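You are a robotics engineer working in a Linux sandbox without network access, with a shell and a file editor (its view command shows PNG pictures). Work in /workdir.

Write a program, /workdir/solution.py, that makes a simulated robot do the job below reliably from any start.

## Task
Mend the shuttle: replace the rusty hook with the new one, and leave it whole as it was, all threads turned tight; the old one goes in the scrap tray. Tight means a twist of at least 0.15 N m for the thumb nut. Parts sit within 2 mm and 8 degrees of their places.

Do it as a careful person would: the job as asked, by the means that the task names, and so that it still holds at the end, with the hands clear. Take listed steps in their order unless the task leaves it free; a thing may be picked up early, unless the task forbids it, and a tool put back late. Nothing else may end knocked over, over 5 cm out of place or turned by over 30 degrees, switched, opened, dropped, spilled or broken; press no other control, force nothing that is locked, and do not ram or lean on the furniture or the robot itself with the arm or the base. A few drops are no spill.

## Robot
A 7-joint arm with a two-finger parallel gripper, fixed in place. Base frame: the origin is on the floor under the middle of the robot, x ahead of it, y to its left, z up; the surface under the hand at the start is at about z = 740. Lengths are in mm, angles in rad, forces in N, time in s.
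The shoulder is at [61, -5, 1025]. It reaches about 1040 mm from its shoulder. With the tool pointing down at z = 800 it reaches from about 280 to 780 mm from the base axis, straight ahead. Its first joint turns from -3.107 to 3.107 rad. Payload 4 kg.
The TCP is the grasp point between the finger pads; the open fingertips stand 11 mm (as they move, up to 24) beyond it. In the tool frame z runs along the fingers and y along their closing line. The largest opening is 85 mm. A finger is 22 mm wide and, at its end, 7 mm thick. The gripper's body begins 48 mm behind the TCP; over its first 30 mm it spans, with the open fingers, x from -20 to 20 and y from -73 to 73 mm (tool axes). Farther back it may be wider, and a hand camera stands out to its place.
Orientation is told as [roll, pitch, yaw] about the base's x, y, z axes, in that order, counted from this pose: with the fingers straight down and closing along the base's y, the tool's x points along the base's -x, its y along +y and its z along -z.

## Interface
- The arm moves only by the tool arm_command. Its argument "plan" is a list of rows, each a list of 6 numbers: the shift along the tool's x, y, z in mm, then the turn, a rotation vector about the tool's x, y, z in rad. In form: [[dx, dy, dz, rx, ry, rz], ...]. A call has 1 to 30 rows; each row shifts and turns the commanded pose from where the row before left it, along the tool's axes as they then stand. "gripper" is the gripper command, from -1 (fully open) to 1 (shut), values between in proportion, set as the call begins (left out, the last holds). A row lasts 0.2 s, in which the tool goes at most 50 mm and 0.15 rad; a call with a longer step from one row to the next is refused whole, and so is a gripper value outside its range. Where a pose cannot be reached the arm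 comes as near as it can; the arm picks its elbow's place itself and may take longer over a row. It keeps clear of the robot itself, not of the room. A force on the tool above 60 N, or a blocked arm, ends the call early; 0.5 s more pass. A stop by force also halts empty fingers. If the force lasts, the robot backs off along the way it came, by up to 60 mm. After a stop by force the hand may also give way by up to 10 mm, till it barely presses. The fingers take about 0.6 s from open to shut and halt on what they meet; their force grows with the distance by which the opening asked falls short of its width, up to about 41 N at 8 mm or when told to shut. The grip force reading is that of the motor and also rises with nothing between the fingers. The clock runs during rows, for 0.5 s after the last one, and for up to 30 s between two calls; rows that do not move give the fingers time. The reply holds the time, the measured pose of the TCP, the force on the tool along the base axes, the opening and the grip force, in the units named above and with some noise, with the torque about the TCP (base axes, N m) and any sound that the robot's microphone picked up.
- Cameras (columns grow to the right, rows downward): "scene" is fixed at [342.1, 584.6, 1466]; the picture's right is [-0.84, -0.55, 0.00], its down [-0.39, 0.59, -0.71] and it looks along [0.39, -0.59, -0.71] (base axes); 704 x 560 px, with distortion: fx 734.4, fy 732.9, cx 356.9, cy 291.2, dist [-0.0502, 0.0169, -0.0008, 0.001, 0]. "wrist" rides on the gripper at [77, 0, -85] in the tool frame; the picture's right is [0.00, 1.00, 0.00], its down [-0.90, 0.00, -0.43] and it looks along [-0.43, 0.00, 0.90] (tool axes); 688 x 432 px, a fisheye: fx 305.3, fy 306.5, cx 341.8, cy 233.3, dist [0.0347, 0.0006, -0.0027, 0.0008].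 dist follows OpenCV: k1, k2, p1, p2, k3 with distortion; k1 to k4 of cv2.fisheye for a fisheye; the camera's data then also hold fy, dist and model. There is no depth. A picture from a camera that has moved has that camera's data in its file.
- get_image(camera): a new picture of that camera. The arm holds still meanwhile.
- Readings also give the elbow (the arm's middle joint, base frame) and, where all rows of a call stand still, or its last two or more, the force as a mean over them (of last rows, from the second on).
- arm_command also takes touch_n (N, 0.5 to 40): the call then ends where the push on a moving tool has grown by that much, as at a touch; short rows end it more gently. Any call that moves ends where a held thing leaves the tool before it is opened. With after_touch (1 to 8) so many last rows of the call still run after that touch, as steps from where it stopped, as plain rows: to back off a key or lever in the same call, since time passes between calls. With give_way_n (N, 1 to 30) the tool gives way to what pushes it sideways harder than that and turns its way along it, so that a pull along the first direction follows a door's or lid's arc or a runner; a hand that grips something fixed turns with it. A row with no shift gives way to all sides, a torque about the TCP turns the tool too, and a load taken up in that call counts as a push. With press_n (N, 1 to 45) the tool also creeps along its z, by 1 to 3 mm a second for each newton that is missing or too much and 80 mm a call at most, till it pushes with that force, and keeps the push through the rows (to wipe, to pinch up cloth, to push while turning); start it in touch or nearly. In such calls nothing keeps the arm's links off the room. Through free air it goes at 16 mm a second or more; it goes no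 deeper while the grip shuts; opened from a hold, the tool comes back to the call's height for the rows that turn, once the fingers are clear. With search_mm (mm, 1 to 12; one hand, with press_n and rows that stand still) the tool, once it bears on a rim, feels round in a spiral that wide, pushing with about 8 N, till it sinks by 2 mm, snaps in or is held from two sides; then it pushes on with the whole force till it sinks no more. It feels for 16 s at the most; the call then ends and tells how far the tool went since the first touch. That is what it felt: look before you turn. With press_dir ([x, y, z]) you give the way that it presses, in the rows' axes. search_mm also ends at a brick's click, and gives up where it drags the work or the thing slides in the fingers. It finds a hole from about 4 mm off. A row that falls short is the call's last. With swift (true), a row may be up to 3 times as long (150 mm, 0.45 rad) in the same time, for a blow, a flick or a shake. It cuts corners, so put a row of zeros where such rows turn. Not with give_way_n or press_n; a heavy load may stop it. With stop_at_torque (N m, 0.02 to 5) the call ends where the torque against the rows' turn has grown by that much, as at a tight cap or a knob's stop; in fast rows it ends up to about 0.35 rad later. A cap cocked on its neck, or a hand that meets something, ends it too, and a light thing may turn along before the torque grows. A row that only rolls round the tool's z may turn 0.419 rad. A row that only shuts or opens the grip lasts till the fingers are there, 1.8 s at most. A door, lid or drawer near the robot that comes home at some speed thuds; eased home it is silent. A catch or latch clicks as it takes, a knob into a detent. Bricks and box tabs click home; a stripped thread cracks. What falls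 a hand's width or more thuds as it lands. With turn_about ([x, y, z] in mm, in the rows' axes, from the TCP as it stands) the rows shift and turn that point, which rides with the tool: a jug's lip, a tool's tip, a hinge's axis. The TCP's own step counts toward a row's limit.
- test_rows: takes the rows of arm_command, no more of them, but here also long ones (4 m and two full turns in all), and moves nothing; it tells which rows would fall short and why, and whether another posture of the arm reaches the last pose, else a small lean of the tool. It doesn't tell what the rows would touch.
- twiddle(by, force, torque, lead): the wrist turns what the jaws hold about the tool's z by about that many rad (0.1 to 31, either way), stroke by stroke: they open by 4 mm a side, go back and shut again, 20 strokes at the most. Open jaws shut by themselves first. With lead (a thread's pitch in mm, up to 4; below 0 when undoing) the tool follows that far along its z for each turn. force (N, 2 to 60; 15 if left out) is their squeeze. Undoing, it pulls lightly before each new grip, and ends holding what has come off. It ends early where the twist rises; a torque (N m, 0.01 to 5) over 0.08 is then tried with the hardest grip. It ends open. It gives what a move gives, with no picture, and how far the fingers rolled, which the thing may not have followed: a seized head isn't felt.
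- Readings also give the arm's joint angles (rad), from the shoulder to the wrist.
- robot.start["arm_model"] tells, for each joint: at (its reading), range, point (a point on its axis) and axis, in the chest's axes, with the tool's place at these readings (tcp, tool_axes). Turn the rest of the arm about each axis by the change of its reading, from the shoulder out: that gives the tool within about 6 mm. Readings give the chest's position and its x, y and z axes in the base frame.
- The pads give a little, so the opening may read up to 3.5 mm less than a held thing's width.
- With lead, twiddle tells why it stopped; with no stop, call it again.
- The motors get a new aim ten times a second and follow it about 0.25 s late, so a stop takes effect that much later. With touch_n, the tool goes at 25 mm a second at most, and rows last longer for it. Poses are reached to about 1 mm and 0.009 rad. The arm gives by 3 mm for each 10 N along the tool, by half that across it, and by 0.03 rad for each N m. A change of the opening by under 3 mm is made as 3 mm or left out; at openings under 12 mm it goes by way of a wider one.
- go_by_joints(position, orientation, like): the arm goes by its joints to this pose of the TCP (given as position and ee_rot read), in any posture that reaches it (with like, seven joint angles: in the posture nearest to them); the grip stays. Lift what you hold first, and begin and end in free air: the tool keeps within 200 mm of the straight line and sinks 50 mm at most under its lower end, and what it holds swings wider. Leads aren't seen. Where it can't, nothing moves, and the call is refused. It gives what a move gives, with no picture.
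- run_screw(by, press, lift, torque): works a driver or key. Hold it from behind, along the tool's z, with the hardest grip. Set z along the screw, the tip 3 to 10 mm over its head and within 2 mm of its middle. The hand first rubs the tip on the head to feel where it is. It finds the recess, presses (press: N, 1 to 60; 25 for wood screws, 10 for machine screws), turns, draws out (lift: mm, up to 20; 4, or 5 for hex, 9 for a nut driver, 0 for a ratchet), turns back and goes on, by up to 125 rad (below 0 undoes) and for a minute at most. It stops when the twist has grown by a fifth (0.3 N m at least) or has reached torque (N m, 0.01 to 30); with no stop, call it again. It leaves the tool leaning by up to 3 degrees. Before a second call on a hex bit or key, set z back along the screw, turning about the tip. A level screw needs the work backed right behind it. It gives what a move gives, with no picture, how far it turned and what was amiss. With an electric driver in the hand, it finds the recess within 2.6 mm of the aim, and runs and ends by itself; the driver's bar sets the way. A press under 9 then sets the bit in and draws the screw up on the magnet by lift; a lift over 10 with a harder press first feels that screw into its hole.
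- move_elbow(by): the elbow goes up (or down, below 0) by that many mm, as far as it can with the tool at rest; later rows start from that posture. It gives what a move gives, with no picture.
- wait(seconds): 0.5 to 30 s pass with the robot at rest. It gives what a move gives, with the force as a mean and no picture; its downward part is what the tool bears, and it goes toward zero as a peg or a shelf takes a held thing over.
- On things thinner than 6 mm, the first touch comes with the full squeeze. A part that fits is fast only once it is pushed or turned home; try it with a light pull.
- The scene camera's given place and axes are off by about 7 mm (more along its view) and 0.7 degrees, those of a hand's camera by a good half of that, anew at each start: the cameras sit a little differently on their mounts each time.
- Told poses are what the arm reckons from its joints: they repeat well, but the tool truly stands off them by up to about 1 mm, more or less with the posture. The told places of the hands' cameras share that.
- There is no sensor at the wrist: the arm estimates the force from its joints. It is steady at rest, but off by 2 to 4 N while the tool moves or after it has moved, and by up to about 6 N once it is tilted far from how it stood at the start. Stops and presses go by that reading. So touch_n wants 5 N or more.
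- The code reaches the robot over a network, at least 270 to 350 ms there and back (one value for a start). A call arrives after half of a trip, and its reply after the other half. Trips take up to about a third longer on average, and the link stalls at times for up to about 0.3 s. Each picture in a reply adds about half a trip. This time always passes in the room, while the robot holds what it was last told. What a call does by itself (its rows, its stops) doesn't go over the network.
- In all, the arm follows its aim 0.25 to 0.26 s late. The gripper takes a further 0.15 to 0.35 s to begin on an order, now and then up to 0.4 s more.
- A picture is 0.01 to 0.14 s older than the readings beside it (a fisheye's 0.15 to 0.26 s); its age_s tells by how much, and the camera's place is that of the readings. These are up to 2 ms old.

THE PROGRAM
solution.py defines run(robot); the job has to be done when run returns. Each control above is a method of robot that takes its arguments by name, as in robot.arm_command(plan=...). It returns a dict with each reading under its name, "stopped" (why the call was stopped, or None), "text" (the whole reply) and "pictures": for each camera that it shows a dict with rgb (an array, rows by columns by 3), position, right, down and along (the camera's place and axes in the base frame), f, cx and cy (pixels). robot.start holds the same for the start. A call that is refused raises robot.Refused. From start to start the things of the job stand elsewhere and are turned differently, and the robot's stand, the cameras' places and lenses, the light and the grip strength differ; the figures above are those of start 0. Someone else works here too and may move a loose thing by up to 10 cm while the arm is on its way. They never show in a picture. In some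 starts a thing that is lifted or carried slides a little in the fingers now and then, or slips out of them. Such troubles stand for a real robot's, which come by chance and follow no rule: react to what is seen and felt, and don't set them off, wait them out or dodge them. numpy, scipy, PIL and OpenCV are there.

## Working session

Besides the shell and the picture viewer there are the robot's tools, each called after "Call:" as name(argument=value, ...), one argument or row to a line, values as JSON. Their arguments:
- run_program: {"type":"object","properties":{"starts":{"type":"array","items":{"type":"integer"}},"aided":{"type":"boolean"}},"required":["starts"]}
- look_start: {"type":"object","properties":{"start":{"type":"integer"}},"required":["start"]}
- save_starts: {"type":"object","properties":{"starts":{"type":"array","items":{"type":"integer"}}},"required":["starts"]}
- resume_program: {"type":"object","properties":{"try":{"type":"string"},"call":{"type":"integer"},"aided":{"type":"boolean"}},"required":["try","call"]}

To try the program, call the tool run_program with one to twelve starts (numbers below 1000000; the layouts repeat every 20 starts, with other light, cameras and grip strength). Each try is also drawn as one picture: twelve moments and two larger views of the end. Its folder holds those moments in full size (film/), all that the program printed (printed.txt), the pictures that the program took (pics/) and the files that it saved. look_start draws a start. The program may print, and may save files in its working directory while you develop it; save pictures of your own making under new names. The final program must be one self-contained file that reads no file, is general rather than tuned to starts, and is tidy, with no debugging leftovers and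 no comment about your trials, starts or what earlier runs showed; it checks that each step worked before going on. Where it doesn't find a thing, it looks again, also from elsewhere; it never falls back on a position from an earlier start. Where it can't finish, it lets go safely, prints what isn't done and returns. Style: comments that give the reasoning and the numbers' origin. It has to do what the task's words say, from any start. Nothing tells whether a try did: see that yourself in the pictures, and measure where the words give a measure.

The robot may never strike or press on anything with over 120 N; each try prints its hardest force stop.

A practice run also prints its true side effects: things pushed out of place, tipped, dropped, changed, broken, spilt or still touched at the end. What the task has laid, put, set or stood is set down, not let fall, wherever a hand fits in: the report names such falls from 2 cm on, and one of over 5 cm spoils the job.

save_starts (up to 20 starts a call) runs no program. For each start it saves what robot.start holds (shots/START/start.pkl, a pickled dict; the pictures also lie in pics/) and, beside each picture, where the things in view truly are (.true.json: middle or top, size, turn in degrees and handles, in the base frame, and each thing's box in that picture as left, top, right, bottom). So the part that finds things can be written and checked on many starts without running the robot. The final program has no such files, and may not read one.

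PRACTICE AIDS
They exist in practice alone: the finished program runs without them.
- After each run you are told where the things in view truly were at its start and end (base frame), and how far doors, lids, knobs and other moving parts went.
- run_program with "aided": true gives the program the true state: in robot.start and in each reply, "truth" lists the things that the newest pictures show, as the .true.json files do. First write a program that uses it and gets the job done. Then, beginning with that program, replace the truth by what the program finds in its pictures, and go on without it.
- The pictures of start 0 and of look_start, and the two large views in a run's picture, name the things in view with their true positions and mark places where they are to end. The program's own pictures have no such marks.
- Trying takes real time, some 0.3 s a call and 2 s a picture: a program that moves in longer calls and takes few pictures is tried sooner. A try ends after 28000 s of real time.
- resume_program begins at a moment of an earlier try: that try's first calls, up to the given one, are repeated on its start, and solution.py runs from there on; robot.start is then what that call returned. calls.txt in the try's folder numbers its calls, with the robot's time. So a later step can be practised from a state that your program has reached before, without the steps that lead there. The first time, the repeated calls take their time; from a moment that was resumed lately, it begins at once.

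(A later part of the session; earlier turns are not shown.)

```bash
cd /workdir; sed -n 1,380p dev/src/e_job.py
```

```text
# ---------------------------------------------------------------- the job

@dataclass(eq=False)
class Part:
    name: str
    shape: Shape
    seat: np.ndarray    # its place in the race's frame
    grip: tuple         # the TCP in the part's frame: the tips end 3 mm or so over what is below
    width: float        # between the pads
    height: float
    meets: float        # how far above its seat it first meets pin, stud or rim
    leeway: float       # how far round from square the fingers may take it
    warmth: tuple       # range of its colour
    underside: Shape = None
    pose: np.ndarray = None
    upset: bool = False     # it may no longer stand upright


STEEL, BRASS, RUST = (-9, 0.35), (0.15, 9), (0.35, 9)    # log of red over blue, against the grey mat
MAT_OVER_TABLE = 13.0
LEVELS = (0, -MAT_OVER_TABLE, 7, 15, 28, 38)    # mat, table, stand or tray, plate, the race's seats
LOOK_HEIGHT, LOOK_BACK = 88.0, 35.0     # from here the tips clear the race and hide little
SURVEY = [(640, 30), (520, 30), (560, 260), (560, -200), (400, 30)]     # over all that the arm reaches
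# Steps aside and turns of the hand that put the camera above a place and then all round it.
SIDES = [(0, 0, 0), (-40, 145, 0), (80, 72, 0), (80, -72, 0), (-40, -145, 0),
         (-125, -30, -1.5), (-125, 30, 1.5)]
SEEN = 0.5      # the share of a thing's edges that has to show; shade and glare hide some

# Free ground beside and before the race, in its frame. The far side may be out of reach.
MAT_SPOTS = [(-5, 120), (-58, 120), (-58, -112), (-58, -205), (-58, -260), (-5, -215), (45, 120),
             (45, -112), (-5, -270), (90, 120), (90, -112)]
TABLE_SPOTS = [(-142, 0), (-142, -150), (-142, 150), (-210, 0), (-210, -150), (-210, 150)]

# The bores have about 0.5 mm of play. Misses are felt for on a sunflower's spiral, out to 1.5 mm.
PECKS = [0.4 * np.sqrt(k) * np.array([np.cos(2.4 * k), np.sin(2.4 * k), np.sin(1.7 * k) / np.sqrt(k or 1)])
         for k in range(15)]

# Points on the gripper's body and on the camera's outer edge, in the hand frame. On the ground, the
# hand may pitch this far either way and still keep them 25 clear of it.
HAND_BULK = np.array([*product([0], (-50, 0, 50), (50, 90)), *product([99], (-30, 0, 30), [74])])
CAMERA_UP, CAMERA_DOWN = np.radians([-60, 32])

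SQUEEZE = 9.0           # the fingers' force is full when told to go 8 narrower than a thing
SWING = 2.75            # of the wrist, whose last joint ends at 3.05 either way
PITCH = 0.8             # of the studs' thread
THREAD = 5.0            # a nut runs on this much of it, and rests loose that far above its seat
TWIST, TIGHT = 0.25, 0.17   # N m: tightened to, and checked for; 0.15 is asked


class Job:
    def __init__(self, robot):
        self.arm = Arm(robot)
        self.holder = Part("bobbin holder", HOLDER, TOP_SEAT, (0, 0, 31.5), 24.4, 16, 13, 0.5, STEEL,
                           HOLDER_UNDERSIDE)
        self.nuts = [Part("thumb nut", NUT, seat, (0, 0, 27), 24, 14, 9, 1.6, BRASS, NUT_UNDERSIDE)
                     for seat in NUT_SEATS]
        # The cover tapers out of a grip across its body, so it is taken by its two lugs.
        self.cover = Part("race cover", COVER, TOP_SEAT, (23.5, 0, 30.8), 14.7, 15, 14, 0, None)
        self.bobbin = Part("bobbin", BOBBIN, TOP_SEAT, (0, 0, 27.5), 20.4, 12, 11, 1.6, STEEL)
        # The hooks are taken by the pin.
        self.rusty_hook = Part("rusty hook", HOOK, HOOK_SEAT, (0, 0, 32), 5.2, 17, 6, 1.0, RUST,
                               HOOK_UNDERSIDE)
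        self.new_hook = replace(self.rusty_hook, name="new hook", warmth=STEEL)
        self.tray = Part("scrap tray", TRAY, None, None, None, 22, None, None, None)
        self.built_in = [self.holder, *self.nuts, self.cover, self.bobbin, self.rusty_hook]
        self.parts = [*self.built_in, self.new_hook]
        self.things = [*self.parts, self.tray]
        self.race = None
        self.plate = None   # where its plate's edge seems to be: light and shade shift it by 0.7
        self.mat_colour = None
        self.held = None    # the part in the hand
        self.hold = None    # its pose in the hand frame

    @property
    def mat(self):
        return self.race[2, 3]

    def is_seated(self, part):
        """Whether a part was last seen in its seat, or just above it; a nut fits either stud."""
        return any(apart(part.pose, self.race @ seat) < 4
                   for seat in (NUT_SEATS if part in self.nuts else [part.seat]))

    # ------------------------------------------------------------ finding things

    def look(self, at, height=LOOK_HEIGHT, yaw=None):
        """Take a picture of a place from above, with the fingers a little short of it."""
        yaw = yaw_of(self.race) if yaw is None else yaw
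        hand = frame(*at[:2, 3], self.mat + height, yaw) @ frame(-LOOK_BACK)
        while not reaches(hand):
            hand[:2, 3] += 0.02 * ([500, 0] - hand[:2, 3])
        self.travel(hand)
        return self.arm.view()

    def way_up(self):
        """The pose straight above, where the fingers clear everything; none if they do already."""
        rise = self.mat + LOOK_HEIGHT - self.arm.aim[2, 3]
        return [raised(self.arm.aim, rise)] if rise > 3 else []

    def travel(self, hand):
        """Go up and over with the empty hand. A joint at its end is freed by a fresh posture."""
        try:
            self.arm.move(*self.way_up(), hand)
        except Trouble:
            self.arm.follow(self.arm.path([raised(self.arm.aim, 80)], 20))
            self.arm.unfold((520, 0, self.mat + 200))
            self.arm.move(raised(hand, max(0, self.mat + LOOK_HEIGHT - hand[2, 3])), hand)

    def set_fingers(self, opening):
        """Open or shut the empty hand where it can catch nothing."""
        for above in self.way_up():
            self.arm.move(above)
        self.arm.grip(opening)

    def find_race(self):
        """Survey the table for the race, which stands at about the table's height of 740."""
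        for x, y in SURVEY:
            self.arm.unfold((x, y, 1010))
            race = see_race(self.arm.view(), frame(x, y, 750), 320)
            if race is not None:
                return race
        raise Trouble("the shuttle race is nowhere to be seen")

    def measure_race(self):
        """Find the race's pose and the camera's error from all round it; gives the views."""
        camera = self.arm.camera
        camera.error = np.zeros(7)
        self.race = self.find_race()
        # Turning the hand shows the camera's shift, other heights its tilt, side steps its twist.
        views, poses = [], []
        for side, height, turn in ((90, 170, 0), (0, 150, 1.5), (0, 105, 1.5), (0, 105, 0),
                                   (0, 105, -1.5), (0, 150, -1.5), (-90, 170, 0)):
            view = self.look(self.race @ frame(0, side), height, yaw_of(self.race) + turn)
            pose = see_race(view, self.race, 110, turn=30)
            if pose is not None:
                views.append(view)
                poses.append(pose)
                self.race = poses[0]
        if len(views) < 5:
            raise Trouble("the race could not be seen from all round")
        race = calibrate(camera, views, poses)
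        if np.median([view.match(WHOLE_RACE, race) for view in views]) < 0.4:
            raise Trouble("the race does not look as expected")
        self.race = max((race, race @ frame(yaw=np.pi)),
                        key=lambda pose: sum(view.match(HOLDER_ARM, pose @ TOP_SEAT) for view in views))
        # A touch on a nut gives the true height, which the pictures leave open.
        error = self.feel_top(self.nuts[0], doubt=20)
        self.race = raised(self.race, error)
        camera.error[2] += error
        view = self.look(self.race)
        if not self.race_stands(view):
            raise Trouble("the race is no longer where it was measured")
        self.plate = inv(self.race) @ fit([view], RACE, self.race)
        return views

    def set_up(self):
        """Find the race with its parts, the new hook and the tray."""
        views = self.measure_race()
        ground = np.vstack([line((-70, -100), (70, -100), 0, 5), line((-70, 100), (70, 100), 0, 5)])
        self.mat_colour = views[-1].colour(carried(self.race, ground[:, :3]))
        for part in self.built_in:
            part.pose = self.race @ part.seat
        for thing in (self.new_hook, self.tray):
            seen = [(view.match(thing.shape, pose), pose) for view in (views[0], views[-1])
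                    for pose in self.spot(thing, view, view.hand @ frame(LOOK_BACK), 160)]
            if seen:
                thing.pose = max(seen, key=lambda sighting: sighting[0])[1]
            elif not self.find(thing):
                raise Trouble(f"the {thing.name} is nowhere to be seen")

    def feel_top(self, nut, doubt):
        """Touch a nut with the shut fingertips; gives how far it stands above its seat."""
        hand = raised(self.race @ nut.seat, nut.height + tip_length(0))
        self.travel(raised(hand, doubt))
        self.arm.grip(0)
        error = self.arm.feel(raised(hand, -doubt)) - doubt
        self.arm.move(raised(self.arm.aim, 15))
        return error

    def has_colour(self, part, view, pose):
        """Whether a part's face is as much redder than the grey mat as it should be."""
        colour = view.colour(carried(pose, part.shape.features[0][:, :3] * [0.75, 0.75, 1]))
        red, _, blue = (colour + 8) / (self.mat_colour + 8)
        glares = part.warmth is BRASS and colour[0] > 240
        return part.warmth is None or glares or part.warmth[0] < np.log(red / blue) < part.warmth[1]

    def in_race(self, points, margin):
        """Which points lie in the race's plate, or in its rhombic body with the cover on."""
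        x, y, z = carried(inv(self.race), points).T
        x, y = abs(x) - margin, abs(y) - margin
        return (x < 50) & (y < 75) & (z < 15) | (0.93 * x + 0.36 * y < 28.5) & (y < 61) & (z < 37)

    def is_vacant(self, part, pose):
        """Whether a part could be there: not sunk in the race, nor where another one is known to be."""
        # In the race they sit one above the other, the lowest with its foot 11 under the cover's top.
        sunk = self.in_race(place_of(raised(pose, 13.5)), -3)
        return not sunk and not any(
            other is not part and other.pose is not None and apart(other.pose, pose) < 8
            and (other.shape is part.shape or not self.is_seated(other))
            for other in self.parts if part in self.parts)

    def passes(self, part, view, pose, need=SEEN):
        """Whether this is the part: by its edges, its colour and its place."""
        return (view.match(part.shape, pose) > need and self.has_colour(part, view, pose)
                and self.is_vacant(part, pose))

    def spot(self, part, view, near, within, need=SEEN):
        """Where a view shows the part upright, best first, on any of the levels that it may be on."""
        shape = part.shape
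        middles = [np.r_[near[:2, 3], self.mat + rise + shape.face] for rise in LEVELS]
        poses = [fit([view], shape, guess, rise=1) for middle in middles
                 for guess in view.guesses(shape, middle, within, shape.turns(), 4)]
        return sorted((pose for pose in poses if self.passes(part, view, pose, need)),
                      key=lambda pose: -view.match(shape, pose))

    def look_for(self, part, near, need=SEEN - 0.1):
        """Look closely at a place for the part; gives the view if it is there or near by."""
        for _ in range(2):
            view = self.look(near, LOOK_HEIGHT + 40 * (part is self.tray))
            pose = fit([view], part.shape, near)
            if not self.passes(part, view, pose, need=need):
                pose = next(iter(self.spot(part, view, near, 110)), None)
            if pose is None:
                return None
            part.pose = pose
            if apart(pose, near) < 25:
                return view
            near = pose
        return None

    def places(self, thing):
        """Places all over the bench, from where a thing was last seen outward."""
        last = self.race if thing.pose is None else thing.pose
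        places = [self.race @ frame(x, y) for x in (0, -170, 110) for y in (0, -170, 170, -340, 340)]
        return sorted(places, key=lambda place: apart(place, last))

    def find(self, thing):
        """Look for an upright thing over the whole bench, from higher up; gives whether it was seen."""
        return any(self.look_for(thing, pose, SEEN) for place in self.places(thing)
                   for pose in self.spot(thing, self.look(place, 170), place, 150, need=0.35)[:2])

    def look_round(self, part, near):
        """Look at a place from all sides for a part in any attitude; gives whether it was seen."""
        self.set_fingers(0)
        views = [self.look(frame(x, y) @ near, 100, turn) for x, y, turn in SIDES]
        best = enough = 0.4
        for view, rise in zip(views, cycle((15, 35, 0))):
            for shape in filter(None, (part.shape, part.underside)):
                for match, pose in sightings(view, views, shape, np.r_[near[:2, 3], self.mat + rise]):
                    if (match > best and self.is_vacant(part, pose)
                            and sum(self.has_colour(part, other, pose) for other in views) > 1):
                        best, part.pose = match, pose
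            if best > 0.55:
                break
        return best > enough

    def track_down(self, part):
        """Find a part that has fallen or been moved, in whatever way it lies."""
        if not (self.look_round(part, part.pose) or self.find(part)
                or any(self.look_round(part, place) for place in self.places(part)[:6])):
            raise Trouble(f"the {part.name} is nowhere to be seen")
        part.upset = False

    def locate_race(self):
        """Follow the race, which stands loose on the mat, with the parts that sit in it."""
        view = self.look(self.race)
        plate = fit([view], RACE, self.race @ self.plate)
        if view.match(RACE, plate) < 0.45:
            view = self.look(self.race, 150)
            turns = [frame(yaw=yaw_of(self.race)) @ turn for turn in RACE.turns()]
            guesses = view.guesses(RACE, carried(self.race, [0, 0, RACE.face]), 130, turns, 4)
            plate = max([plate, *(fit([view], RACE, guess) for guess in guesses)],
                        key=lambda pose: view.match(RACE, pose))
            view = self.look(plate, yaw=yaw_of(plate))
            plate = fit([view], RACE, plate)
            if view.match(RACE, plate) < 0.35:
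                raise Trouble("the shuttle race is out of sight")
        race = plate @ inv(self.plate)
        # One picture scatters by 0.3 mm, so less than 0.8 at either stud is not taken for a move.
        if max(apart(race @ seat, self.race @ seat) for seat in NUT_SEATS) > 0.8:
            for part in filter(self.is_seated, self.parts):
                part.pose = race @ inv(self.race) @ part.pose
            self.race = race

    def race_stands(self, view):
        """Whether a view from close by shows the race about where it was."""
        pose = fit([view], RACE, self.race)
        return view.match(RACE, pose) > 0.3 and apart(pose, self.race) < 2

    # ------------------------------------------------------------ taking, carrying, setting down

    def blocked(self, points, margin, but):
        """Which points lie within a margin of the race or of the other things."""
        hits = self.in_race(points, margin)
        for thing in self.things:
            if thing is not but and not (thing is self.cover and self.is_seated(thing)):
                local = carried(inv(level(thing.pose)), points)
                gap = norm(np.maximum(abs(local[:, :2]) - thing.shape.box, 0), axis=1)
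                hits |= (gap < margin) & (local[:, 2] < thing.height + margin)
        return hits

    def fouls(self, hand, part):
        """Whether a leaning hand's body or camera would be over something, and as low as the race."""
        points = carried(hand, HAND_BULK)
        low = points[points[:, 2] < self.mat + 62]
        low[:, 2] = self.mat
        return self.blocked(low, 6, part).any()

    def crowding(self, hand, width, part):
        """The share of the opened fingers' ends that would come down on something else."""
        ends = np.vstack([patch(11, 5) + [0, side * (width / 2 + 10), -24] for side in (1, -1)])
        return np.mean(self.blocked(carried(hand, ends), 2, part))

    def best_grip(self, part):
        """The hand's pose for taking an upright part: square to it, or else the least crowded."""
        pose = frame(*place_of(part.pose), yaw_of(self.race)) if part.shape.round else part.pose
        leeway = 0 if self.is_seated(part) else part.leeway
        hands = [pose @ frame(*part.grip, turn) for turn in (0, 0.5, -0.5, 1, -1, 1.55, -1.55)
                 if abs(turn) <= leeway]
        return min(hands, key=lambda hand: self.crowding(hand, part.width, part))

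    @staticmethod
    def leaned(hand):
        """Lean the hand about its tips' lower edge as far as a distant grip needs it."""
        tips = frame(-11, 0, -tip_length(20))
        for lean in np.radians(range(0, 35, 3)):
            for way in (-1, 1):
                pose = hand @ tips @ frame(pitch=way * lean) @ inv(tips)
                pose = raised(pose, (way > 0) * 22 * np.sin(lean))      # the tips are 22 wide
                if reaches(raised(pose, 25)):
                    return pose
        raise Trouble("it lies out of reach")

    def pick(self, part):
        """Find a part and shut the fingers on it. One that lies badly is first laid aside upright."""
        tried, foiled = [], False
        for _ in range(12):
            self.set_fingers(part.width + 12)
            was_seated = self.is_seated(part)
            view = None if part.upset else self.look_for(part, part.pose)
            if was_seated and not (view and self.is_seated(part)):
                self.locate_race()
            if view:
                if self.grasp(part, view):
                    return
                part.upset = foiled = True
            else:
                self.track_down(part)
                # The tilt is seen to about 0.07.
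                if tilt_of(part.pose) > 0.12 or (foiled and not self.is_seated(part)):
                    foiled = not self.stand_up(part, tried)
                part.pose = level(part.pose)
        raise Trouble(f"the {part.name} could not be gripped")

    def approach(self, hand, short):
        """Come down along the fingers to this far short of a grip; gives False if they meet something."""
        above = hand @ frame(z=short)
        self.travel(raised(above, max(0, self.mat + LOOK_HEIGHT - above[2, 3])))
        return self.arm.feel(above, step=5) < 3

    def grasp(self, part, first):
        """Shut the fingers on an upright part that a view has just shown; gives whether they hold it."""
        grip = inv(part.pose) @ self.best_grip(part)
        if not self.approach(self.leaned(part.pose @ grip), part.height + 6):
            return False
        # A last look: it may have been moved meanwhile, and two views give its height.
        second = self.arm.view()
        pose = fit([first, second], part.shape, part.pose, rise=0.3 if self.is_seated(part) else 3)
        if min(view.match(part.shape, pose) for view in (first, second)) < 0.3:
            return False
        part.pose = self.on_ground(pose)
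        if self.arm.feel(self.leaned(part.pose @ grip), step=3) > 2.5:
            return False
        self.arm.grip(part.width - SQUEEZE)
        if abs(self.arm.opening - part.width) > 2.5:
            self.arm.grip(self.arm.opening + 12)
            return False
        self.held, self.hold = part, inv(self.arm.pose) @ part.pose
        self.hold[1, 3] = 0     # the fingers centre it
        if part.shape.round:
            self.hold = self.hold @ frame(yaw=-yaw_of(self.hold))
```

```bash
cd /workdir; sed -n 380,740p dev/src/e_job.py
```

```text
            self.hold = self.hold @ frame(yaw=-yaw_of(self.hold))
        self.hold = self.see_hold(self.arm.view(), sure=True)
        return True

    def righting_grips(self, part):
        """Ways to take a fallen part so that pitching the hand stands it up: cost, hand, hold, width.

        The pitch that is left over, the part tips back by itself, or it takes a second go.
        """
        waist = np.subtract(part.grip, (0, 0, 19))      # 5 mm inside the fingertips
        by_outline = part.width > 20 or tilt_of(part.pose) > 1.4    # and not by its pin or lugs
        for turn, aside in product(np.radians(range(-180, 180, 10)), (0, -6, 6)):
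            square, width = frame(*waist, turn), part.width
            if by_outline:
                x, y, _ = carried(inv(square), part.shape.edges[:, :3]).T
                y = y[abs(x - aside) < 13]
                square, width = square @ frame(y=(y.min() + y.max()) / 2), np.ptp(y)
            elif not part.leeway and abs(np.sin(turn)) > 0.01:
                continue
            x_up, y_up, z_up = (part.pose @ square)[2, :3]
            lean = (np.arctan2(-x_up, z_up) + 2.8) % (2 * np.pi) - 2.8
            for pitch in np.arange(CAMERA_DOWN, -0.62, -0.08):
                hand = part.pose @ square @ frame(pitch=pitch - lean) @ frame(aside, 0, 19)
                release = np.clip(pitch - lean, CAMERA_UP, CAMERA_DOWN)
                left = abs(lean - pitch + release)
                overhang = 0.6 * part.shape.box[0] * np.sin(left)
                hold = inv(raised(square, overhang) @ frame(pitch=release) @ frame(aside, 0, 19))
                # Wanted: little left over, both fingers level, the hand between upright and square
                # to the part, free fingers. With its arm or wide half lowest, a part tips onto its foot.
                cost = (4 * left + 3 * abs(y_up) + pitch ** 2 + 2 * min(abs(pitch - lean), 1) ** 2
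                        + 4 * self.crowding(hand, width, part) + 0.02 * (abs(aside) + width)
                        + 0.1 * abs(yaw_of(hand)) + 0.4 * abs(turn) * (left > 1 and not part.shape.round))
                if reaches(raised(hand, 45)) and reaches(raised(hand, 75)) and not self.fouls(hand, part):
                    yield cost, hand, hold, width

    def stand_up(self, part, tried):
        """Take a part as it lies, by a grip not yet tried, and lay it aside; False if it is missed."""
        def cost(way):
            return way[0] + sum(np.exp(-apart(way[1], old) / 8 - 3 * norm((way[1] - old)[:3, :3]))
                                for old in tried)

        ways = list(self.righting_grips(part))
        if not ways:
            raise Trouble(f"the {part.name} lies out of reach")
        _, hand, hold, width = min(ways, key=cost)
        tried.append(hand)
        part.upset = True
        self.set_fingers(width + 10)
        if not self.approach(hand, 25) or self.arm.feel(hand, step=2) > 9:
            return False
        self.arm.grip(part.width - SQUEEZE)
        if not 0.6 * width < self.arm.opening < width + 5:
            self.arm.grip(width + 10)
            return False
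        self.held, self.hold = part, hold
        self.lay_aside()
        return True

    def on_ground(self, pose):
        """Put a pose at the height of the mat or the table, if it is that near to one."""
        for ground in (self.mat, self.mat - MAT_OVER_TABLE):
            if abs(pose[2, 3] - ground) < 2:
                return raised(pose, ground - pose[2, 3])
        return pose

    def see_hold(self, view, sure=False):
        """The held part's pose in the hand as the view shows it; None if it has slid by the bores' play.

        Just after gripping it is sure not to have slid, and the fingers may have pushed it a little.
        """
        shape, expected = self.held.shape, view.hand @ self.hold
        slack = [1.5, 0.3, 0, 0 if shape.round else 0.1, 0, 0]
        pose = settle([view], shape.edges, lambda change: expected @ frame(*change), slack, (4, 2.5, 1.5))
        shift, turn = (2, 0.2) if sure else (0.6, 0.035)
        if (view.match(shape, pose) > 0.25 and apart(pose, expected) < shift
                and abs(wrap(yaw_of(pose) - yaw_of(expected))) < turn):
            return inv(view.hand) @ pose
        return self.hold if sure else None

    def check_grip(self):
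        """Note where the held part is, and whether it is still held."""
        part = self.held
        part.pose = level(self.arm.pose @ self.hold)
        if self.arm.opening < part.width - 3 or "left the tool" in str(self.arm.reading["stopped"]):
            self.held, part.upset = None, True
            part.pose[2, 3] = self.mat + self.is_seated(part) * part.seat[2, 3]
            raise Trouble(f"the {part.name} slipped from the fingers")

    def shift(self, *poses, step=20.0):
        """Move the held part through these poses."""
        try:
            self.arm.move(*[pose @ inv(self.hold) for pose in poses], step=step)
        finally:
            self.check_grip()

    def carry(self, goal):
        """Carry the held part to a pose, no higher than the things on the way need."""
        part, start = self.held, self.arm.aim @ self.hold
        hand = goal @ inv(self.hold)
        if part.upset or self.arm.is_barred(hand):
            # Wide turns are made high over the race, and the way is gone with the hand upright.
            high = self.mat + LOOK_HEIGHT + 12
            self.draw_out(raised(start, high - self.arm.aim[2, 3]))
            self.shift(frame(*hand[:2, 3], high, yaw_of(hand)) @ self.hold)
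            self.shift(raised(goal, high - hand[2, 3]), goal)
            return
        count = int(apart(start, goal) / 20) + 1
        poses = [between(start, goal, i / count) for i in range(count + 1)]
        outline = patch(*part.shape.box)
        # The race's body with its nuts stands 51 high; nothing else is higher than 25.
        near_race = [(abs(carried(inv(self.race) @ pose, outline)[:, :2]) < (43, 76)).all(axis=1).any()
                     for pose in poses]
        poses = [raised(pose, self.mat + (56 if any(near_race[max(i - 1, 0):i + 2]) else 31) - pose[2, 3])
                 for i, pose in enumerate(poses)]
        if poses[0][2, 3] > start[2, 3] + 3:
            self.draw_out(poses[0])
        self.shift(*poses, goal)

    def draw_out(self, goal):
        """Lift the held part off its pin or studs, gently in case it binds."""
        part = self.held
        for _ in range(3):
            short = -self.arm.feel(goal @ inv(self.hold), step=4)
            self.check_grip()
            if short < 3:
                return
        self.arm.feel(raised(self.arm.aim, -30))
        self.release()
        raise Trouble(f"the {part.name} does not come off")

    def set_down(self, pose):
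        """Lower the held part till it stands, and let go; gives False if it meets something early."""
        # A part that was taken askew may hang up to 8 lower than thought.
        if self.arm.feel(raised(pose, -4) @ inv(self.hold)) - 4 > 8:
            self.check_grip()
            return False
        part = self.held
        self.release()
        part.pose = pose
        return True

    def release(self):
        self.check_grip()
        part, self.held = self.held, None
        self.arm.grip(self.arm.opening + 12)
        self.arm.move(raised(self.arm.aim, part.height + 6), step=10)

    def is_bare(self, view, pose, shape):
        """Whether the view shows no edges on the ground that a shape would take up."""
        dx, dy, clear = view.slopes(place_of(pose), 75, 1.0)
        x, y = np.meshgrid(np.arange(-75, 76), np.arange(-75, 76), indexing="ij")
        inside = abs(np.stack([x, y], -1) @ pose[:2, :2]) < np.add(shape.box, 6)
        # Wood grain and shadows are softer than this; a part's rim is some 70 cells long.
        return np.sum((np.sqrt((dx * dx + dy * dy).sum(2)) > 20) & clear & inside.all(2)) < 20

    def lay_aside(self):
        """Set the held part down on the nearest free spot."""
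        part = self.held
        spots = [self.race @ frame(x, y, -MAT_OVER_TABLE) for x, y in TABLE_SPOTS]
        if part is not self.cover:
            spots = [self.race @ frame(x, y) for x, y in MAT_SPOTS] + spots
        ground = patch(*np.maximum(part.shape.box, (12, 26)))       # with the opened fingers
        # Stopping short of the spot keeps the held part out of the way of the look at it.
        back = 22 + 1.4 * part.shape.box[0] + 30 * np.sin(tilt_of(self.hold))
        # A leaning hand may have to come from another side.
        for spot in (spot @ frame(yaw=turn) for turn in (0, 1.57, -1.57, 3.14) for spot in spots):
            hand = raised(spot @ inv(self.hold), 35)
            short = level(hand) @ frame(-back) @ inv(level(hand))
            if (self.blocked(carried(spot, ground), 6, part).any() or abs(yaw_of(hand)) > 2.3
                    or self.fouls(spot @ inv(self.hold), part)
                    or not all(map(reaches, (hand, short @ hand, raised(short @ level(hand), 40))))):
                continue
            self.carry(short @ raised(spot, 31))
            if not self.is_bare(self.arm.view(), spot, part.shape):
                continue
            self.shift(raised(spot, 31), raised(spot, 12))
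            if self.set_down(spot):
                return
        raise Trouble(f"there is no free spot for the {part.name}")

    # ------------------------------------------------------------ fitting parts

    def seat_of(self, part):
        """A part's seat; bobbin and holder go where the hook's pin really stands."""
        seat = self.race @ part.seat
        if part in (self.bobbin, self.holder) and apart(seat, self.new_hook.pose) < 2:
            seat[:2, 3] = self.new_hook.pose[:2, 3]
        return seat

    def insert(self, part, rests=0.0):
        """Lower the held part onto its pin or studs and let go, once its height shows that it is on.

        Gives False, with the part still held, if it has slid in the fingers or will not go on.
        """
        for _ in range(3):
            self.carry(raised(self.seat_of(part), part.meets + 4))
            view = self.arm.view()
            hold = self.see_hold(view)
            if hold is None:
                return False
            self.hold = hold
            if not self.race_stands(view):
                self.locate_race()
                continue
            seat = raised(self.seat_of(part), rests)
            for count, (x, y, aside) in enumerate(PECKS):
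                goal = frame(x, y) @ seat @ frame(yaw=aside / max(part.shape.box))
                over = raised(goal, part.meets - rests + 2)
                self.shift(over)
                # The height is known to about 0.3; the holder's arm, off its notch, stands 1 high.
                if self.arm.feel(raised(goal, -3) @ inv(self.hold)) - 3 < 0.6 + 0.06 * count:
                    self.release()
                    part.pose = goal
                    return True
                self.arm.follow([raised(self.arm.aim, (over - self.arm.pose @ self.hold)[2, 3])])
            break
        return False

    def check_seat(self, part):
        """Make sure by a close look that a part is in its seat, well within 2 mm and 8 degrees."""
        seat = self.race @ part.seat
        view = self.look(seat)
        pose = fit([view], part.shape, self.seat_of(part))
        if not self.passes(part, view, pose, need=0.35):
            raise Trouble(f"the {part.name} does not show in its seat")
        part.pose = pose
        askew = 0 if part.shape.round else abs(wrap(yaw_of(pose) - yaw_of(seat)))
        if apart(pose, seat) > 1.7 or askew > np.radians(5):
            raise Trouble(f"the {part.name} sits askew")

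    def spin(self, nut, way):
        """Run a nut up (way 1) or down (-1) its thread, by long strokes of the wrist.

        Going up it gets a good half turn to spare. Going down it is held lightly, and is left
        that much short of its seat, since the race might turn along.
        """
        angle = 2 * np.pi * (THREAD / PITCH + 0.6 * way)
        strokes = int(angle / (2 * SWING)) + 1
        stroke, height = way * angle / strokes, self.arm.pose[2, 3]
        back = aside = -self.arm.wrist_angle - stroke / 2
        for done in range(strokes):
            self.arm.grip(nut.width + 10)
            self.arm.roll(back, rise=height + way * THREAD * done / strokes - self.arm.pose[2, 3])
            self.arm.grip(nut.width - (SQUEEZE if way > 0 else SQUEEZE - 5))
            self.arm.roll(stroke)
            back = -stroke
        self.arm.grip(nut.width + 10)
        self.arm.roll(-stroke - aside)
        self.arm.aim[2, 3] = self.arm.pose[2, 3]

    def screw_down(self, nut):
        """Run down a nut that rests on its stud; make sure that it is tight and right down."""
        self.arm.feel(raised(self.race @ nut.seat, THREAD) @ frame(*nut.grip), step=3)
        self.spin(nut, -1)
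        nut.pose = self.race @ nut.seat
        # A weak grip may slip short of the first twist; the second has to be reached.
        self.arm.control("twiddle", by=8, lead=PITCH, torque=TWIST)
        tight = any("rose to the torque" in str(self.arm.control("twiddle", by=4, lead=PITCH, torque=TIGHT))
                    for _ in range(3))
        self.arm.move(raised(self.arm.aim, 22), step=10)
        if self.feel_top(nut, doubt=10) > 1.5 or not tight:
            raise Trouble("the thumb nut has not run down tight")

    # ------------------------------------------------------------ the steps

    def persist(self, step, *parts):
        """Try a step till it has worked. Each attempt begins empty-handed, from what is seen then."""
        for attempts_left in range(7, -1, -1):
            try:
                if self.held:
                    self.lay_aside()
                return step(*parts)
            except Trouble as trouble:
                if not attempts_left:
                    raise
                print(f"Trying again: {trouble}.")

    def take(self, part):
        """Get a part into the hand, free of its thread if it has one."""
        self.pick(part)
        if part in self.nuts and self.is_seated(part):
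            self.held = None
            self.spin(part, 1)
            part.pose[2, 3] = self.mat + part.seat[2, 3] + THREAD
            self.pick(part)

    def take_off(self, part):
        self.take(part)
        self.lay_aside()

    def is_scrapped(self, hook):
        """Whether the hook is seen to lie flat on the tray's floor."""
        # The rim's two edges can be taken for each other, so only a close match is accepted as it is.
        if not (self.look_for(self.tray, self.tray.pose, need=0.7) or self.find(self.tray)):
            raise Trouble("the scrap tray is nowhere to be seen")
        if hook.upset or not self.look_for(hook, hook.pose):
            self.track_down(hook)
        x, y, z = place_of(inv(self.tray.pose) @ hook.pose)
        hook.upset = tilt_of(hook.pose) > 0.12
        return abs(x) < 27 and abs(y) < 37 and z < 10 and not hook.upset

    def scrap(self, hook):
        if self.is_scrapped(hook):
            return
        self.take(hook)
        # The tray's floor is 4 up. A spot a little toward the robot is within reach.
        toward = (SHOULDER - place_of(self.tray.pose)) * [1, 1, 0]
        spot = frame(*place_of(self.tray.pose) + 12 * toward / norm(toward) + [0, 0, 4], yaw_of(self.race))
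        self.carry(raised(spot, 27))
        view = self.arm.view()
        tray = fit([view], TRAY, self.tray.pose)
        if view.match(TRAY, tray) < 0.25 or apart(tray, self.tray.pose) > 5 or not self.set_down(spot):
            raise Trouble("the tray is not where it was")
        if not self.is_scrapped(hook):
            raise Trouble("the rusty hook does not lie in the tray")

    def put_on(self, part):
        self.locate_race()
        self.take(part)
        if not self.insert(part, rests=THREAD if part in self.nuts else 0):
            raise Trouble(f"the {part.name} has slid in the fingers or will not go on")
        if part in self.nuts:
            self.screw_down(part)
        else:
            self.check_seat(part)

    def steps(self):
        """The leaflet's order is hook, bobbin, cover, nuts, holder; stripping goes backward."""
        return ([(f"take off the {part.name}", self.take_off, part)
                 for part in (self.holder, *self.nuts, self.cover, self.bobbin)]
                + [("lay the rusty hook in the scrap tray", self.scrap, self.rusty_hook)]
                + [(f"fit the {part.name}", self.put_on, part)
                   for part in (self.new_hook, self.bobbin, self.cover, *self.nuts, self.holder)]
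                + [("see that the rusty hook is still in the tray", self.scrap, self.rusty_hook)])

    def withdraw(self):
        """Set down whatever is still held, on a free spot if there is one, and take the hand clear."""
        if self.held:
            with suppress(Trouble):
                self.lay_aside()
        if self.held:
            self.arm.feel(raised(self.arm.aim, -100))
            self.arm.grip(self.held.width + 12)
        self.arm.follow(self.arm.path([raised(self.arm.aim, 60), frame(-60, 0, 140) @ self.arm.aim], 25))


def run(robot):
    job = Job(robot)
    left = job.steps()
    try:
        job.persist(job.set_up)
        while left:
            job.persist(*left[0][1:])
            left.pop(0)
        print("The shuttle is mended.")
    except (Trouble, robot.Refused) as trouble:
        print(f"Stopped: {trouble}. Not done: {'; '.join(words for words, _, _ in left)}.")
    job.withdraw()
```

```bash
cd /workdir; cat dev/tv.py dev/make.py dev/harness.py dev/lg.sh; ls runs | tail -40; ls runs/027_start75 runs/027_start75/pics | head -60; ls runs/027_start75/pics | wc -l
```

```text
import pickle,glob,sys,time
from scipy.optimize import least_squares
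exec(''.join(open(f'/workdir/dev/src/{f}').read() for f in ('a_geom.py','b_shapes.py','c_vision.py','d_arm.py')))
np.set_printoptions(suppress=True, precision=2, linewidth=200)
def load(f): return pickle.load(open(f,'rb'))
def cam_of(start): return Camera(load(f'/workdir/shots/{start}/start.pkl'))
def view_of(cam,f):
    d=load(f); v=View(cam,d['pic'],d['last']['position'],d['last']['opening']); v.truth={}
    for t in d['r'].get('truth',[]): v.truth.setdefault(t['name'],t)
    return v
def P(T): return '(%.2f %.2f %.2f | %.1f° t%.1f°)'%(*T[:3,3],np.degrees(yaw_of(T)),np.degrees(tilt_of(T)))
def draw(v,items,size=90,zoom=4,mask=True,label=''):
    c=v.project(carried(items[0][1],np.array([[0,0,items[0][0].face]])))[0]; o=np.int32(c-size/2)
    M=np.float32([[zoom,0,-o[0]*zoom],[0,zoom,-o[1]*zoom]])
    im=cv2.warpAffine(np.ascontiguousarray(v.picture['rgb'][:,:,::-1]),M,(int(size*zoom),)*2,flags=cv2.INTER_CUBIC)
    if mask:
        m=cv2.warpAffine(v.clear,M,(int(size*zoom),)*2)>0.5
        cs,_=cv2.findContours(np.uint8(~m),cv2.RETR_LIST,cv2.CHAIN_APPROX_NONE); cv2.drawContours(im,cs,-1,(255,128,0),1)
    for sh,T in items:
        for p in v.project(carried(T,sh.edges[:,:3])): cv2.circle(im,tuple(np.int32((p-o)*zoom*8)),8,(0,0,255),-1,cv2.LINE_AA,3)
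    cv2.putText(im,label,(3,14),0,0.45,(0,255,0),1)
    return im
def sheet(ims,cols,out='/workdir/pics/a.png'):
    h=max(i.shape[0] for i in ims); w=max(i.shape[1] for i in ims)
    ims=[np.pad(i,((0,h-i.shape[0]),(0,w-i.shape[1]),(0,0))) for i in ims]
    while len(ims)%cols: ims.append(ims[0]*0)
    cv2.imwrite(out,np.vstack([np.hstack(ims[i:i+cols]) for i in range(0,len(ims),cols)]))
import json,re,os
class Run:
    def __init__(s,R):
        s.R=R='/workdir/runs/'+R.split('runs/')[-1]; s.log=open(R+'/log.txt').read().split('\n')
        s.start=int(R.split('start')[1])
        files=sorted(glob.glob(R+'/pics/*_wrist.png')); s.calls=[]; s.w={}; s.reading={}
        last=None
        for l in s.log:
            m=re.match(r'\s+#(\d+) view w=([\d.-]+)',l)
            if m: n=int(m[1]); s.calls.append(n); s.w[n]=float(m[2]); s.reading[n]=last
            else:
                m=re.search(r'#\d+ .* t\d+ \((\S+) (\S+) (\S+) (\S+)°',l)
                if m: last=np.array([float(x) for x in m.groups()])
        s.files=dict(zip(s.calls,files[-len(s.calls):]))
        s.cam=Camera.__new__(Camera); s.cam.error=np.zeros(7)
        st=sorted(glob.glob(R+'/state*.pk'))
        if st:
            s.state=load(st[0]); s.cam.mount=s.state['mount']; s.cam.error=s.state['error']; s.race=s.state['race']
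        elif s.start<20: s.cam=cam_of(s.start)
    def pic(s,n):
        p=json.load(open(s.files[n][:-3]+'json')); p['rgb']=cv2.imread(s.files[n])[:,:,::-1].copy(); return p
    def view(s,n): return View(s.cam,s.pic(n),s.reading[n][:3],s.w[n])
def feats(v,sh,T): return np.array([v.match(Shape([e],0,0,range(1)),T) for e in sh.features])
class Arm:
    def __init__(s,r): pass
exec(open('/workdir/dev/src/e_job.py').read())
def job_of(r):
    j=Job(None); j.race=r.race; j.mat_colour=r.state['mat_colour']
    for t,p in zip(j.things,r.state['poses']): t.pose=p
    return j
import sys,glob
# usage: make.py final | make.py [upto=N] [state=path] [extra=file]
src=''.join(open(f).read() for f in sorted(glob.glob('/workdir/dev/src/*.py')))
if sys.argv[1:]!=['final']:
    o=dict(a.split('=') for a in sys.argv[1:])
    src+='\nUPTO = %s\nSTATE = %r\n'%(o.get('upto'), open(o['state'],'rb').read() if 'state' in o else None)
    if 'extra' in o: src+=open(o['extra']).read()
    src+=open('/workdir/dev/harness.py').read()
open('/workdir/solution.py','w').write(src); compile(src,'s','exec'); print(len(src.split('\n')),'lines')


# ================================================================ development harness
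import sys, pickle, traceback, functools
np.set_printoptions(suppress=True, precision=2, linewidth=250)
_log = None
def L(*a): print(*a, file=_log)
def P(T):
    return 'None' if T is None else '(%.2f %.2f %.2f %.1f°%s)' % (*T[:3, 3], np.degrees(yaw_of(T)), ' t%.1f' % np.degrees(tilt_of(T)) if tilt_of(T) > 0.012 else '')
def _fmt(x):
    if isinstance(x, np.ndarray) and x.shape == (4, 4): return P(x)
    if isinstance(x, Part): return x.name
    if callable(x): return x.__name__
    if isinstance(x, View): return 'view%d' % x.n
    if isinstance(x, Shape): return [k for k, v in globals().items() if v is x][0]
    if isinstance(x, (float, np.floating)): return '%.2f' % x
    if isinstance(x, (list, tuple)): return '[' + ' '.join(map(_fmt, x)) + ']'
    return str(x)[:100]
class _Robot:
    def __init__(s, r): s.r = r; s.start = r.start; s.Refused = r.Refused; s.n = 0; s.truth = None
    def __getattr__(s, name):
        def call(**kw):
            s.n += 1
            r = getattr(s.r, name)(**kw)
            if name == 'get_image':
                s.truth = r.get('truth'); s.t = r.get('t'); return r
            extra = [l for l in r['text'].split('\n') if not l.startswith(('t:', 'position', 'ee_rot', 'contact_force', 'torque', 'opening', 'grip_force', 'joint', 'elbow', 'chest', 'mean force', 'pictures', 'truth'))]
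            L('      #%d' % s.n, name if name != 'arm_command' else '', {k: (len(v) if k == 'plan' else round(v, 2) if isinstance(v, float) else v) for k, v in kw.items() if k not in ('like', 'press_dir', 'orientation')}, 't%.0f' % r['t'], P(hand_pose(r)), 'F', r['contact_force'], 'Mz', r['torque'][2], 'w', r['opening'], 'g', r['grip_force'], 'q7 %.2f' % r['joint angles'][6], ' | '.join(extra)[:300])
            return r
        return call
def _warmth(job, view, part, pose):
    red, _, blue = (view.colour(carried(pose, part.shape.features[0][:, :3] * [0.75, 0.75, 1])) + 8) / (job.mat_colour + 8)
    return np.log(red / blue)
_sight = sightings
def sightings(view, views, shape, middle):
    out = list(_sight(view, views, shape, middle))
    L('    sightings', _fmt(view), _fmt(shape), [('%.2f' % m, P(p)) for m, p in sorted(out, key=lambda x: -x[0])[:2]])
    return out
_depth = [0]
def _wrap(cls, name, enter=False):
    f = getattr(cls, name)
    @functools.wraps(f)
    def g(self, *a, **k):
        head = '%s(%s)' % (name, ', '.join([_fmt(x) for x in a] + ['%s=%s' % (n, _fmt(x)) for n, x in k.items()]))
        if enter: L(' ' * _depth[0] + '> ' + head)
        _depth[0] += 1
        try: r = f(self, *a, **k)
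        except Exception as e:
            L(' ' * _depth[0] + '! ' + head, repr(e)); raise
        finally: _depth[0] -= 1
        more = ''
        if name == 'passes':
            part, view, pose = a[:3]; more = 'm=%.2f w=%.2f' % (view.match(part.shape, pose), _warmth(self, view, part, pose))
            if not r and view.match(part.shape, pose) < 0.35 and k.get('need') is None and len(a) > 3: return r
        if name == 'see_hold': more = 'was %s m=%.2f' % (P(self.hold), a[0].match(self.held.shape, a[0].hand @ (self.hold if r is None else r)))
        if name == 'locate_race': more = 'race ' + P(self.race)
        if name == 'race_stands':
            p = fit([a[0]], RACE, self.race); more = 'd=%s m=%.2f' % (P(inv(self.race) @ p), a[0].match(RACE, p))
        if name in ('check_seat', 'find', 'pick', 'look_round'): more = 'pose %s in race %s' % (P(a[0].pose), P(inv(self.race) @ a[0].pose))
        if name == 'set_up': more = 'race %s cam %s' % (P(self.race), self.arm.camera.error * [1, 1, 1, 1e3, 1e3, 1e3, 1e3]); _save(self)
        if name == 'persist' and len(a) > 1: _save(self)
        L(' ' * _depth[0] + '< ' + head, '=', _fmt(r), more)
        return r
    setattr(cls, name, g)
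def _save(job):
    state = {k: v for k, v in job.__dict__.items() if k in ('race', 'mat_colour', 'plate')}
    state.update(poses=[t.pose for t in job.things], error=job.arm.camera.error, mount=job.arm.camera.mount, aim=job.arm.aim, call=job.arm.robot.n, done=_done[0])
    _done[0] += 1
    pickle.dump(state, open('state%02d.pk' % state['done'], 'wb')); L('SAVED state', state['done'], 'call', state['call'])
_done = [0]
_view = Arm.view
def _v(self):
    v = _view(self); v.n = self.robot.n
    t = self.robot.truth
    L('      #%d view w=%.1f hand %s' % (v.n, self.opening, P(v.hand)))
    if t is not None:
        now = {}
        for x in t:
            if 'centre' in x and not x['name'].startswith(('shuttle re', 'shuttle le')):
                k = x['name'] + ('2' if x['name'] in now else ''); now[k] = (x['centre'], x['yaw'], x['tilt'])
        L('        truth', {k: x for k, x in now.items() if _truth.get(k) != x}); _truth.update(now)
    return v
_truth = {}
Arm.view = _v
for _n in ('set_up', 'persist', 'pick', 'insert', 'lay_aside', 'spin', 'screw_down', 'scrap', 'find', 'put_on', 'take_off', 'look_round', 'stand_up', 'grasp'): _wrap(Job, _n, True)
for _n in ('find_race', 'feel_top', 'passes', 'see_hold', 'race_stands', 'locate_race', 'is_bare', 'check_seat', 'set_down', 'is_scrapped'): _wrap(Job, _n)
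_wrap(Arm, 'feel')
_run = run
def run(robot):
    global _log
    _log = open('log.txt', 'w', buffering=1)
    robot = _Robot(robot)
    if STATE is not None:
        def set_up(job):
            st = pickle.loads(STATE); job.race = st['race']; job.mat_colour = st['mat_colour']; job.plate = st['plate']
            for t, p in zip(job.things, st['poses']): t.pose = p
            job.arm.camera.error = st['error']; job.arm.camera.mount = st['mount']; job.arm.aim = st['aim']; job.arm.free_moves = 3
            _done[0] = st['done'] + 1; robot.n = st['call']
        Job.set_up = set_up; Camera.__init__ = lambda s, r: None
        steps = Job.steps; Job.steps = lambda job: steps(job)[pickle.loads(STATE)['done']:UPTO]
    else:
        steps = Job.steps; Job.steps = lambda job: steps(job)[:UPTO]
    try: _run(robot)
    except Exception:
        L(traceback.format_exc()); print(traceback.format_exc()[-600:])
#!/bin/bash
# lg.sh RUN from_call to_call : compact log
awk -v a=$2 -v b=$3 '{ if (match($0, /^ *#[0-9]+/)) { s=substr($0,RSTART,RLENGTH); gsub(/[ #]/,"",s); n=s+0 } if (n>=a && n<=b) print }' /workdir/runs/$1/log.txt | grep -v "truth {}" | sed -e "s/; the commanded pose.*//" -e "s/the force on the tool changed by as much as was asked/touch/" -e "s/{'plan': /{/" -e "s/'touch_n': 6.0/T/" -e "s/ q7 [-0-9.]* / /" -e "s/ Mz [-0-9.]* / /" -e 's/^ *//' | cut -c1-${4:-210}
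021_start57
022_start58
022_start59
023_start60
023_start61
024_start62
024_start63
024_start64
024_start65
024_start66
024_start67
024_start68
024_start69
024_start70
024_start71
024_start72
024_start73
025_start68
026_start100
026_start101
026_start102
026_start103
026_start104
026_start105
026_start106
026_start107
026_start108
026_start109
026_start110
026_start111
027_start74
027_start75
027_start76
027_start77
027_start78
027_start79
027_start80
027_start81
027_start82
027_start83
runs/027_start75:
calls.txt
film
film.png
log.txt
pics
printed.txt
solution.py
state00.pk

runs/027_start75/pics:
000_scene.json
000_scene.png
000_wrist.json
000_wrist.png
003_wrist.json
003_wrist.png
006_wrist.json
006_wrist.png
008_wrist.json
008_wrist.png
011_wrist.json
011_wrist.png
013_wrist.json
013_wrist.png
016_wrist.json
016_wrist.png
019_wrist.json
019_wrist.png
021_wrist.json
021_wrist.png
030_wrist.json
030_wrist.png
034_wrist.json
034_wrist.png
037_wrist.json
037_wrist.png
041_wrist.json
041_wrist.png
050_wrist.json
050_wrist.png
053_wrist.json
053_wrist.png
055_wrist.json
055_wrist.png
058_wrist.json
058_wrist.png
060_wrist.json
060_wrist.png
063_wrist.json
063_wrist.png
066_wrist.json
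066_wrist.png
077_wrist.json
077_wrist.png
080_wrist.json
080_wrist.png
082_wrist.json
082_wrist.png
084_wrist.json
442
```

```bash
cd /workdir; ls runs/027_start75/pics | grep wrist.png | tr '\n' ' '; echo; grep -c "view w" runs/027_start75/log.txt; grep "view w" runs/027_start75/log.txt | awk '{print $1}' | tr '\n' ' '; echo; head -5 runs/027_start75/calls.txt; cat runs/027_start75/pics/030_wrist.json; cat dev/x3.py
```

```text
000_wrist.png 003_wrist.png 006_wrist.png 008_wrist.png 011_wrist.png 013_wrist.png 016_wrist.png 019_wrist.png 021_wrist.png 030_wrist.png 034_wrist.png 037_wrist.png 041_wrist.png 050_wrist.png 053_wrist.png 055_wrist.png 058_wrist.png 060_wrist.png 063_wrist.png 066_wrist.png 077_wrist.png 080_wrist.png 082_wrist.png 084_wrist.png 087_wrist.png 089_wrist.png 092_wrist.png 095_wrist.png 097_wrist.png 099_wrist.png 102_wrist.png 104_wrist.png 106_wrist.png 109_wrist.png 111_wrist.png 114_wrist.png 116_wrist.png 118_wrist.png 121_wrist.png 123_wrist.png 125_wrist.png 128_wrist.png 130_wrist.png 132_wrist.png 135_wrist.png 137_wrist.png 139_wrist.png 142_wrist.png 144_wrist.png 146_wrist.png 149_wrist.png 152_wrist.png 154_wrist.png 156_wrist.png 158_wrist.png 161_wrist.png 163_wrist.png 165_wrist.png 169_wrist.png 171_wrist.png 173_wrist.png 175_wrist.png 177_wrist.png 179_wrist.png 182_wrist.png 186_wrist.png 188_wrist.png 190_wrist.png 192_wrist.png 194_wrist.png 196_wrist.png 199_wrist.png 203_wrist.png 205_wrist.png 207_wrist.png 209_wrist.png 211_wrist.png 213_wrist.png 215_wrist.png 219_wrist.png 221_wrist.png 223_wrist.png 225_wrist.png 227_wrist.png 229_wrist.png 231_wrist.png 235_wrist.png 237_wrist.png 239_wrist.png 241_wrist.png 243_wrist.png 245_wrist.png 247_wrist.png 252_wrist.png 254_wrist.png 256_wrist.png 258_wrist.png 260_wrist.png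 262_wrist.png 264_wrist.png 267_wrist.png 269_wrist.png 271_wrist.png 273_wrist.png 275_wrist.png 277_wrist.png 279_wrist.png 281_wrist.png 284_wrist.png 286_wrist.png 288_wrist.png 290_wrist.png 292_wrist.png 294_wrist.png 296_wrist.png 299_wrist.png 301_wrist.png 303_wrist.png 305_wrist.png 307_wrist.png 309_wrist.png 311_wrist.png 314_wrist.png 316_wrist.png 318_wrist.png 320_wrist.png 323_wrist.png 325_wrist.png 327_wrist.png 329_wrist.png 332_wrist.png 334_wrist.png 336_wrist.png 339_wrist.png 341_wrist.png 344_wrist.png 346_wrist.png 348_wrist.png 350_wrist.png 352_wrist.png 355_wrist.png 358_wrist.png 360_wrist.png 362_wrist.png 364_wrist.png 366_wrist.png 368_wrist.png 371_wrist.png 374_wrist.png 376_wrist.png 378_wrist.png 380_wrist.png 382_wrist.png 384_wrist.png 387_wrist.png 389_wrist.png 392_wrist.png 394_wrist.png 396_wrist.png 398_wrist.png 400_wrist.png 403_wrist.png 405_wrist.png 407_wrist.png 409_wrist.png 412_wrist.png 414_wrist.png 416_wrist.png 420_wrist.png 422_wrist.png 424_wrist.png 426_wrist.png 428_wrist.png 430_wrist.png 433_wrist.png 435_wrist.png 437_wrist.png 439_wrist.png 441_wrist.png 443_wrist.png 445_wrist.png 447_wrist.png 450_wrist.png 452_wrist.png 454_wrist.png 456_wrist.png 458_wrist.png 460_wrist.png 462_wrist.png 464_wrist.png 466_wrist.png 468_wrist.png 470_wrist.png 472_wrist.png 474_wrist.png 477_wrist.png 479_wrist.png 481_wrist.png 483_wrist.png 486_wrist.png 488_wrist.png 490_wrist.png 492_wrist.png 494_wrist.png 496_wrist.png 498_wrist.png 502_wrist.png 504_wrist.png 506_wrist.png 508_wrist.png 510_wrist.png 512_wrist.png 514_wrist.png 517_wrist.png 519_wrist.png 521_wrist.png 523_wrist.png 525_wrist.png 527_wrist.png 530_wrist.png 
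219
#2 #4 #6 #8 #10 #12 #14 #16 #22 #25 #28 #31 #38 #40 #42 #44 #46 #48 #50 #59 #61 #63 #65 #67 #69 #71 #73 #75 #77 #79 #81 #83 #85 #87 #89 #91 #93 #95 #97 #99 #101 #103 #105 #107 #109 #111 #113 #115 #117 #119 #122 #124 #126 #128 #130 #132 #134 #137 #139 #141 #143 #145 #147 #149 #152 #154 #156 #158 #160 #162 #164 #167 #169 #171 #173 #175 #177 #179 #182 #184 #186 #188 #190 #192 #194 #197 #199 #201 #203 #205 #207 #209 #213 #215 #217 #219 #221 #223 #225 #227 #229 #231 #233 #235 #237 #239 #241 #243 #245 #247 #249 #251 #253 #255 #257 #259 #261 #263 #265 #267 #269 #271 #273 #275 #277 #280 #282 #284 #286 #288 #290 #292 #295 #297 #299 #301 #303 #305 #307 #310 #312 #314 #316 #318 #320 #322 #325 #327 #329 #331 #333 #335 #337 #340 #342 #344 #346 #348 #350 #352 #355 #357 #359 #361 #363 #365 #367 #371 #373 #375 #377 #379 #381 #383 #385 #387 #389 #391 #393 #395 #397 #399 #401 #403 #405 #407 #409 #411 #413 #415 #417 #419 #421 #423 #425 #427 #429 #431 #434 #436 #438 #440 #442 #444 #446 #449 #451 #453 #455 #457 #459 #461 #464 #466 #468 #470 #472 #474 #476 
1 8.2 s go_by_joints
2 8.7 s get_image
3 13.8 s arm_command
4 14.2 s get_image
5 18.4 s arm_command
{"position": [700.0, -45.2, 924.0], "right": [-0.0026, -1.0, -0.0029], "down": [-0.9012, 0.0011, 0.4335], "along": [-0.4335, 0.0037, -0.9012], "f": 305.3, "cx": 341.8, "cy": 233.3, "fy": 306.5, "dist": [0.0347, 0.0006, -0.0027, 0.0008], "model": "fisheye", "age_s": 0.174}
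_shift = Job.shift; _persist = Job.persist; _arm = {}
def _p(self, step, part=None):
    if part is None: return _persist(self, step)
    if 'rng' not in _arm: _arm['rng'] = np.random.default_rng(int(abs(self.arm.camera.error[0]) * 1e4))
    _arm['on'] = _arm['rng'].random() < (PNUT if part in self.nuts else POTHER)
    return _persist(self, step, part)
def _s(self, *poses, step=20.0):
    if len(poses) > 4 and _arm.get('on'):
        rng = _arm['rng']; part = self.held
        fine = self.arm.path([p @ inv(self.hold) for p in poses], 4.0)
        loc = [abs(place_of(inv(self.race) @ h @ self.hold)[:2]) for h in fine]
        ks = [k for k, (x, y) in enumerate(loc) if x < 68 and y < 92 and (x > 15 or y > 30) and 2 < k < len(fine) - 6]
        if ks:
            _arm['on'] = False
            k = rng.choice(ks)
            self.arm.follow(fine[:k - 1][::-4][::-1])
            self.arm.follow([fine[k - 2], fine[k], fine[k + 2], fine[k + 5]], rest=3, gripper=1 - 2 * (part.width + 14) / 85)
            part.pose = level(fine[k + 3] @ self.hold); part.pose[2, 3] = self.mat
            self.held, part.upset = None, True
            L('EXP drop', part.name, 'at', place_of(inv(self.race) @ part.pose))
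            raise Trouble('test drop of ' + part.name)
    return _shift(self, *poses, step=step)
Job.shift = _s; Job.persist = _p
PNUT, POTHER = 0.15, 0.25
import time as _time
_t0 = _time.time(); _look = Job.look
def _l(self, *a, **k):
    if _time.time() - _t0 > 7000 or self.arm.robot.n > 1100: raise RuntimeError('test time is up')
    return _look(self, *a, **k)
Job.look = _l
```

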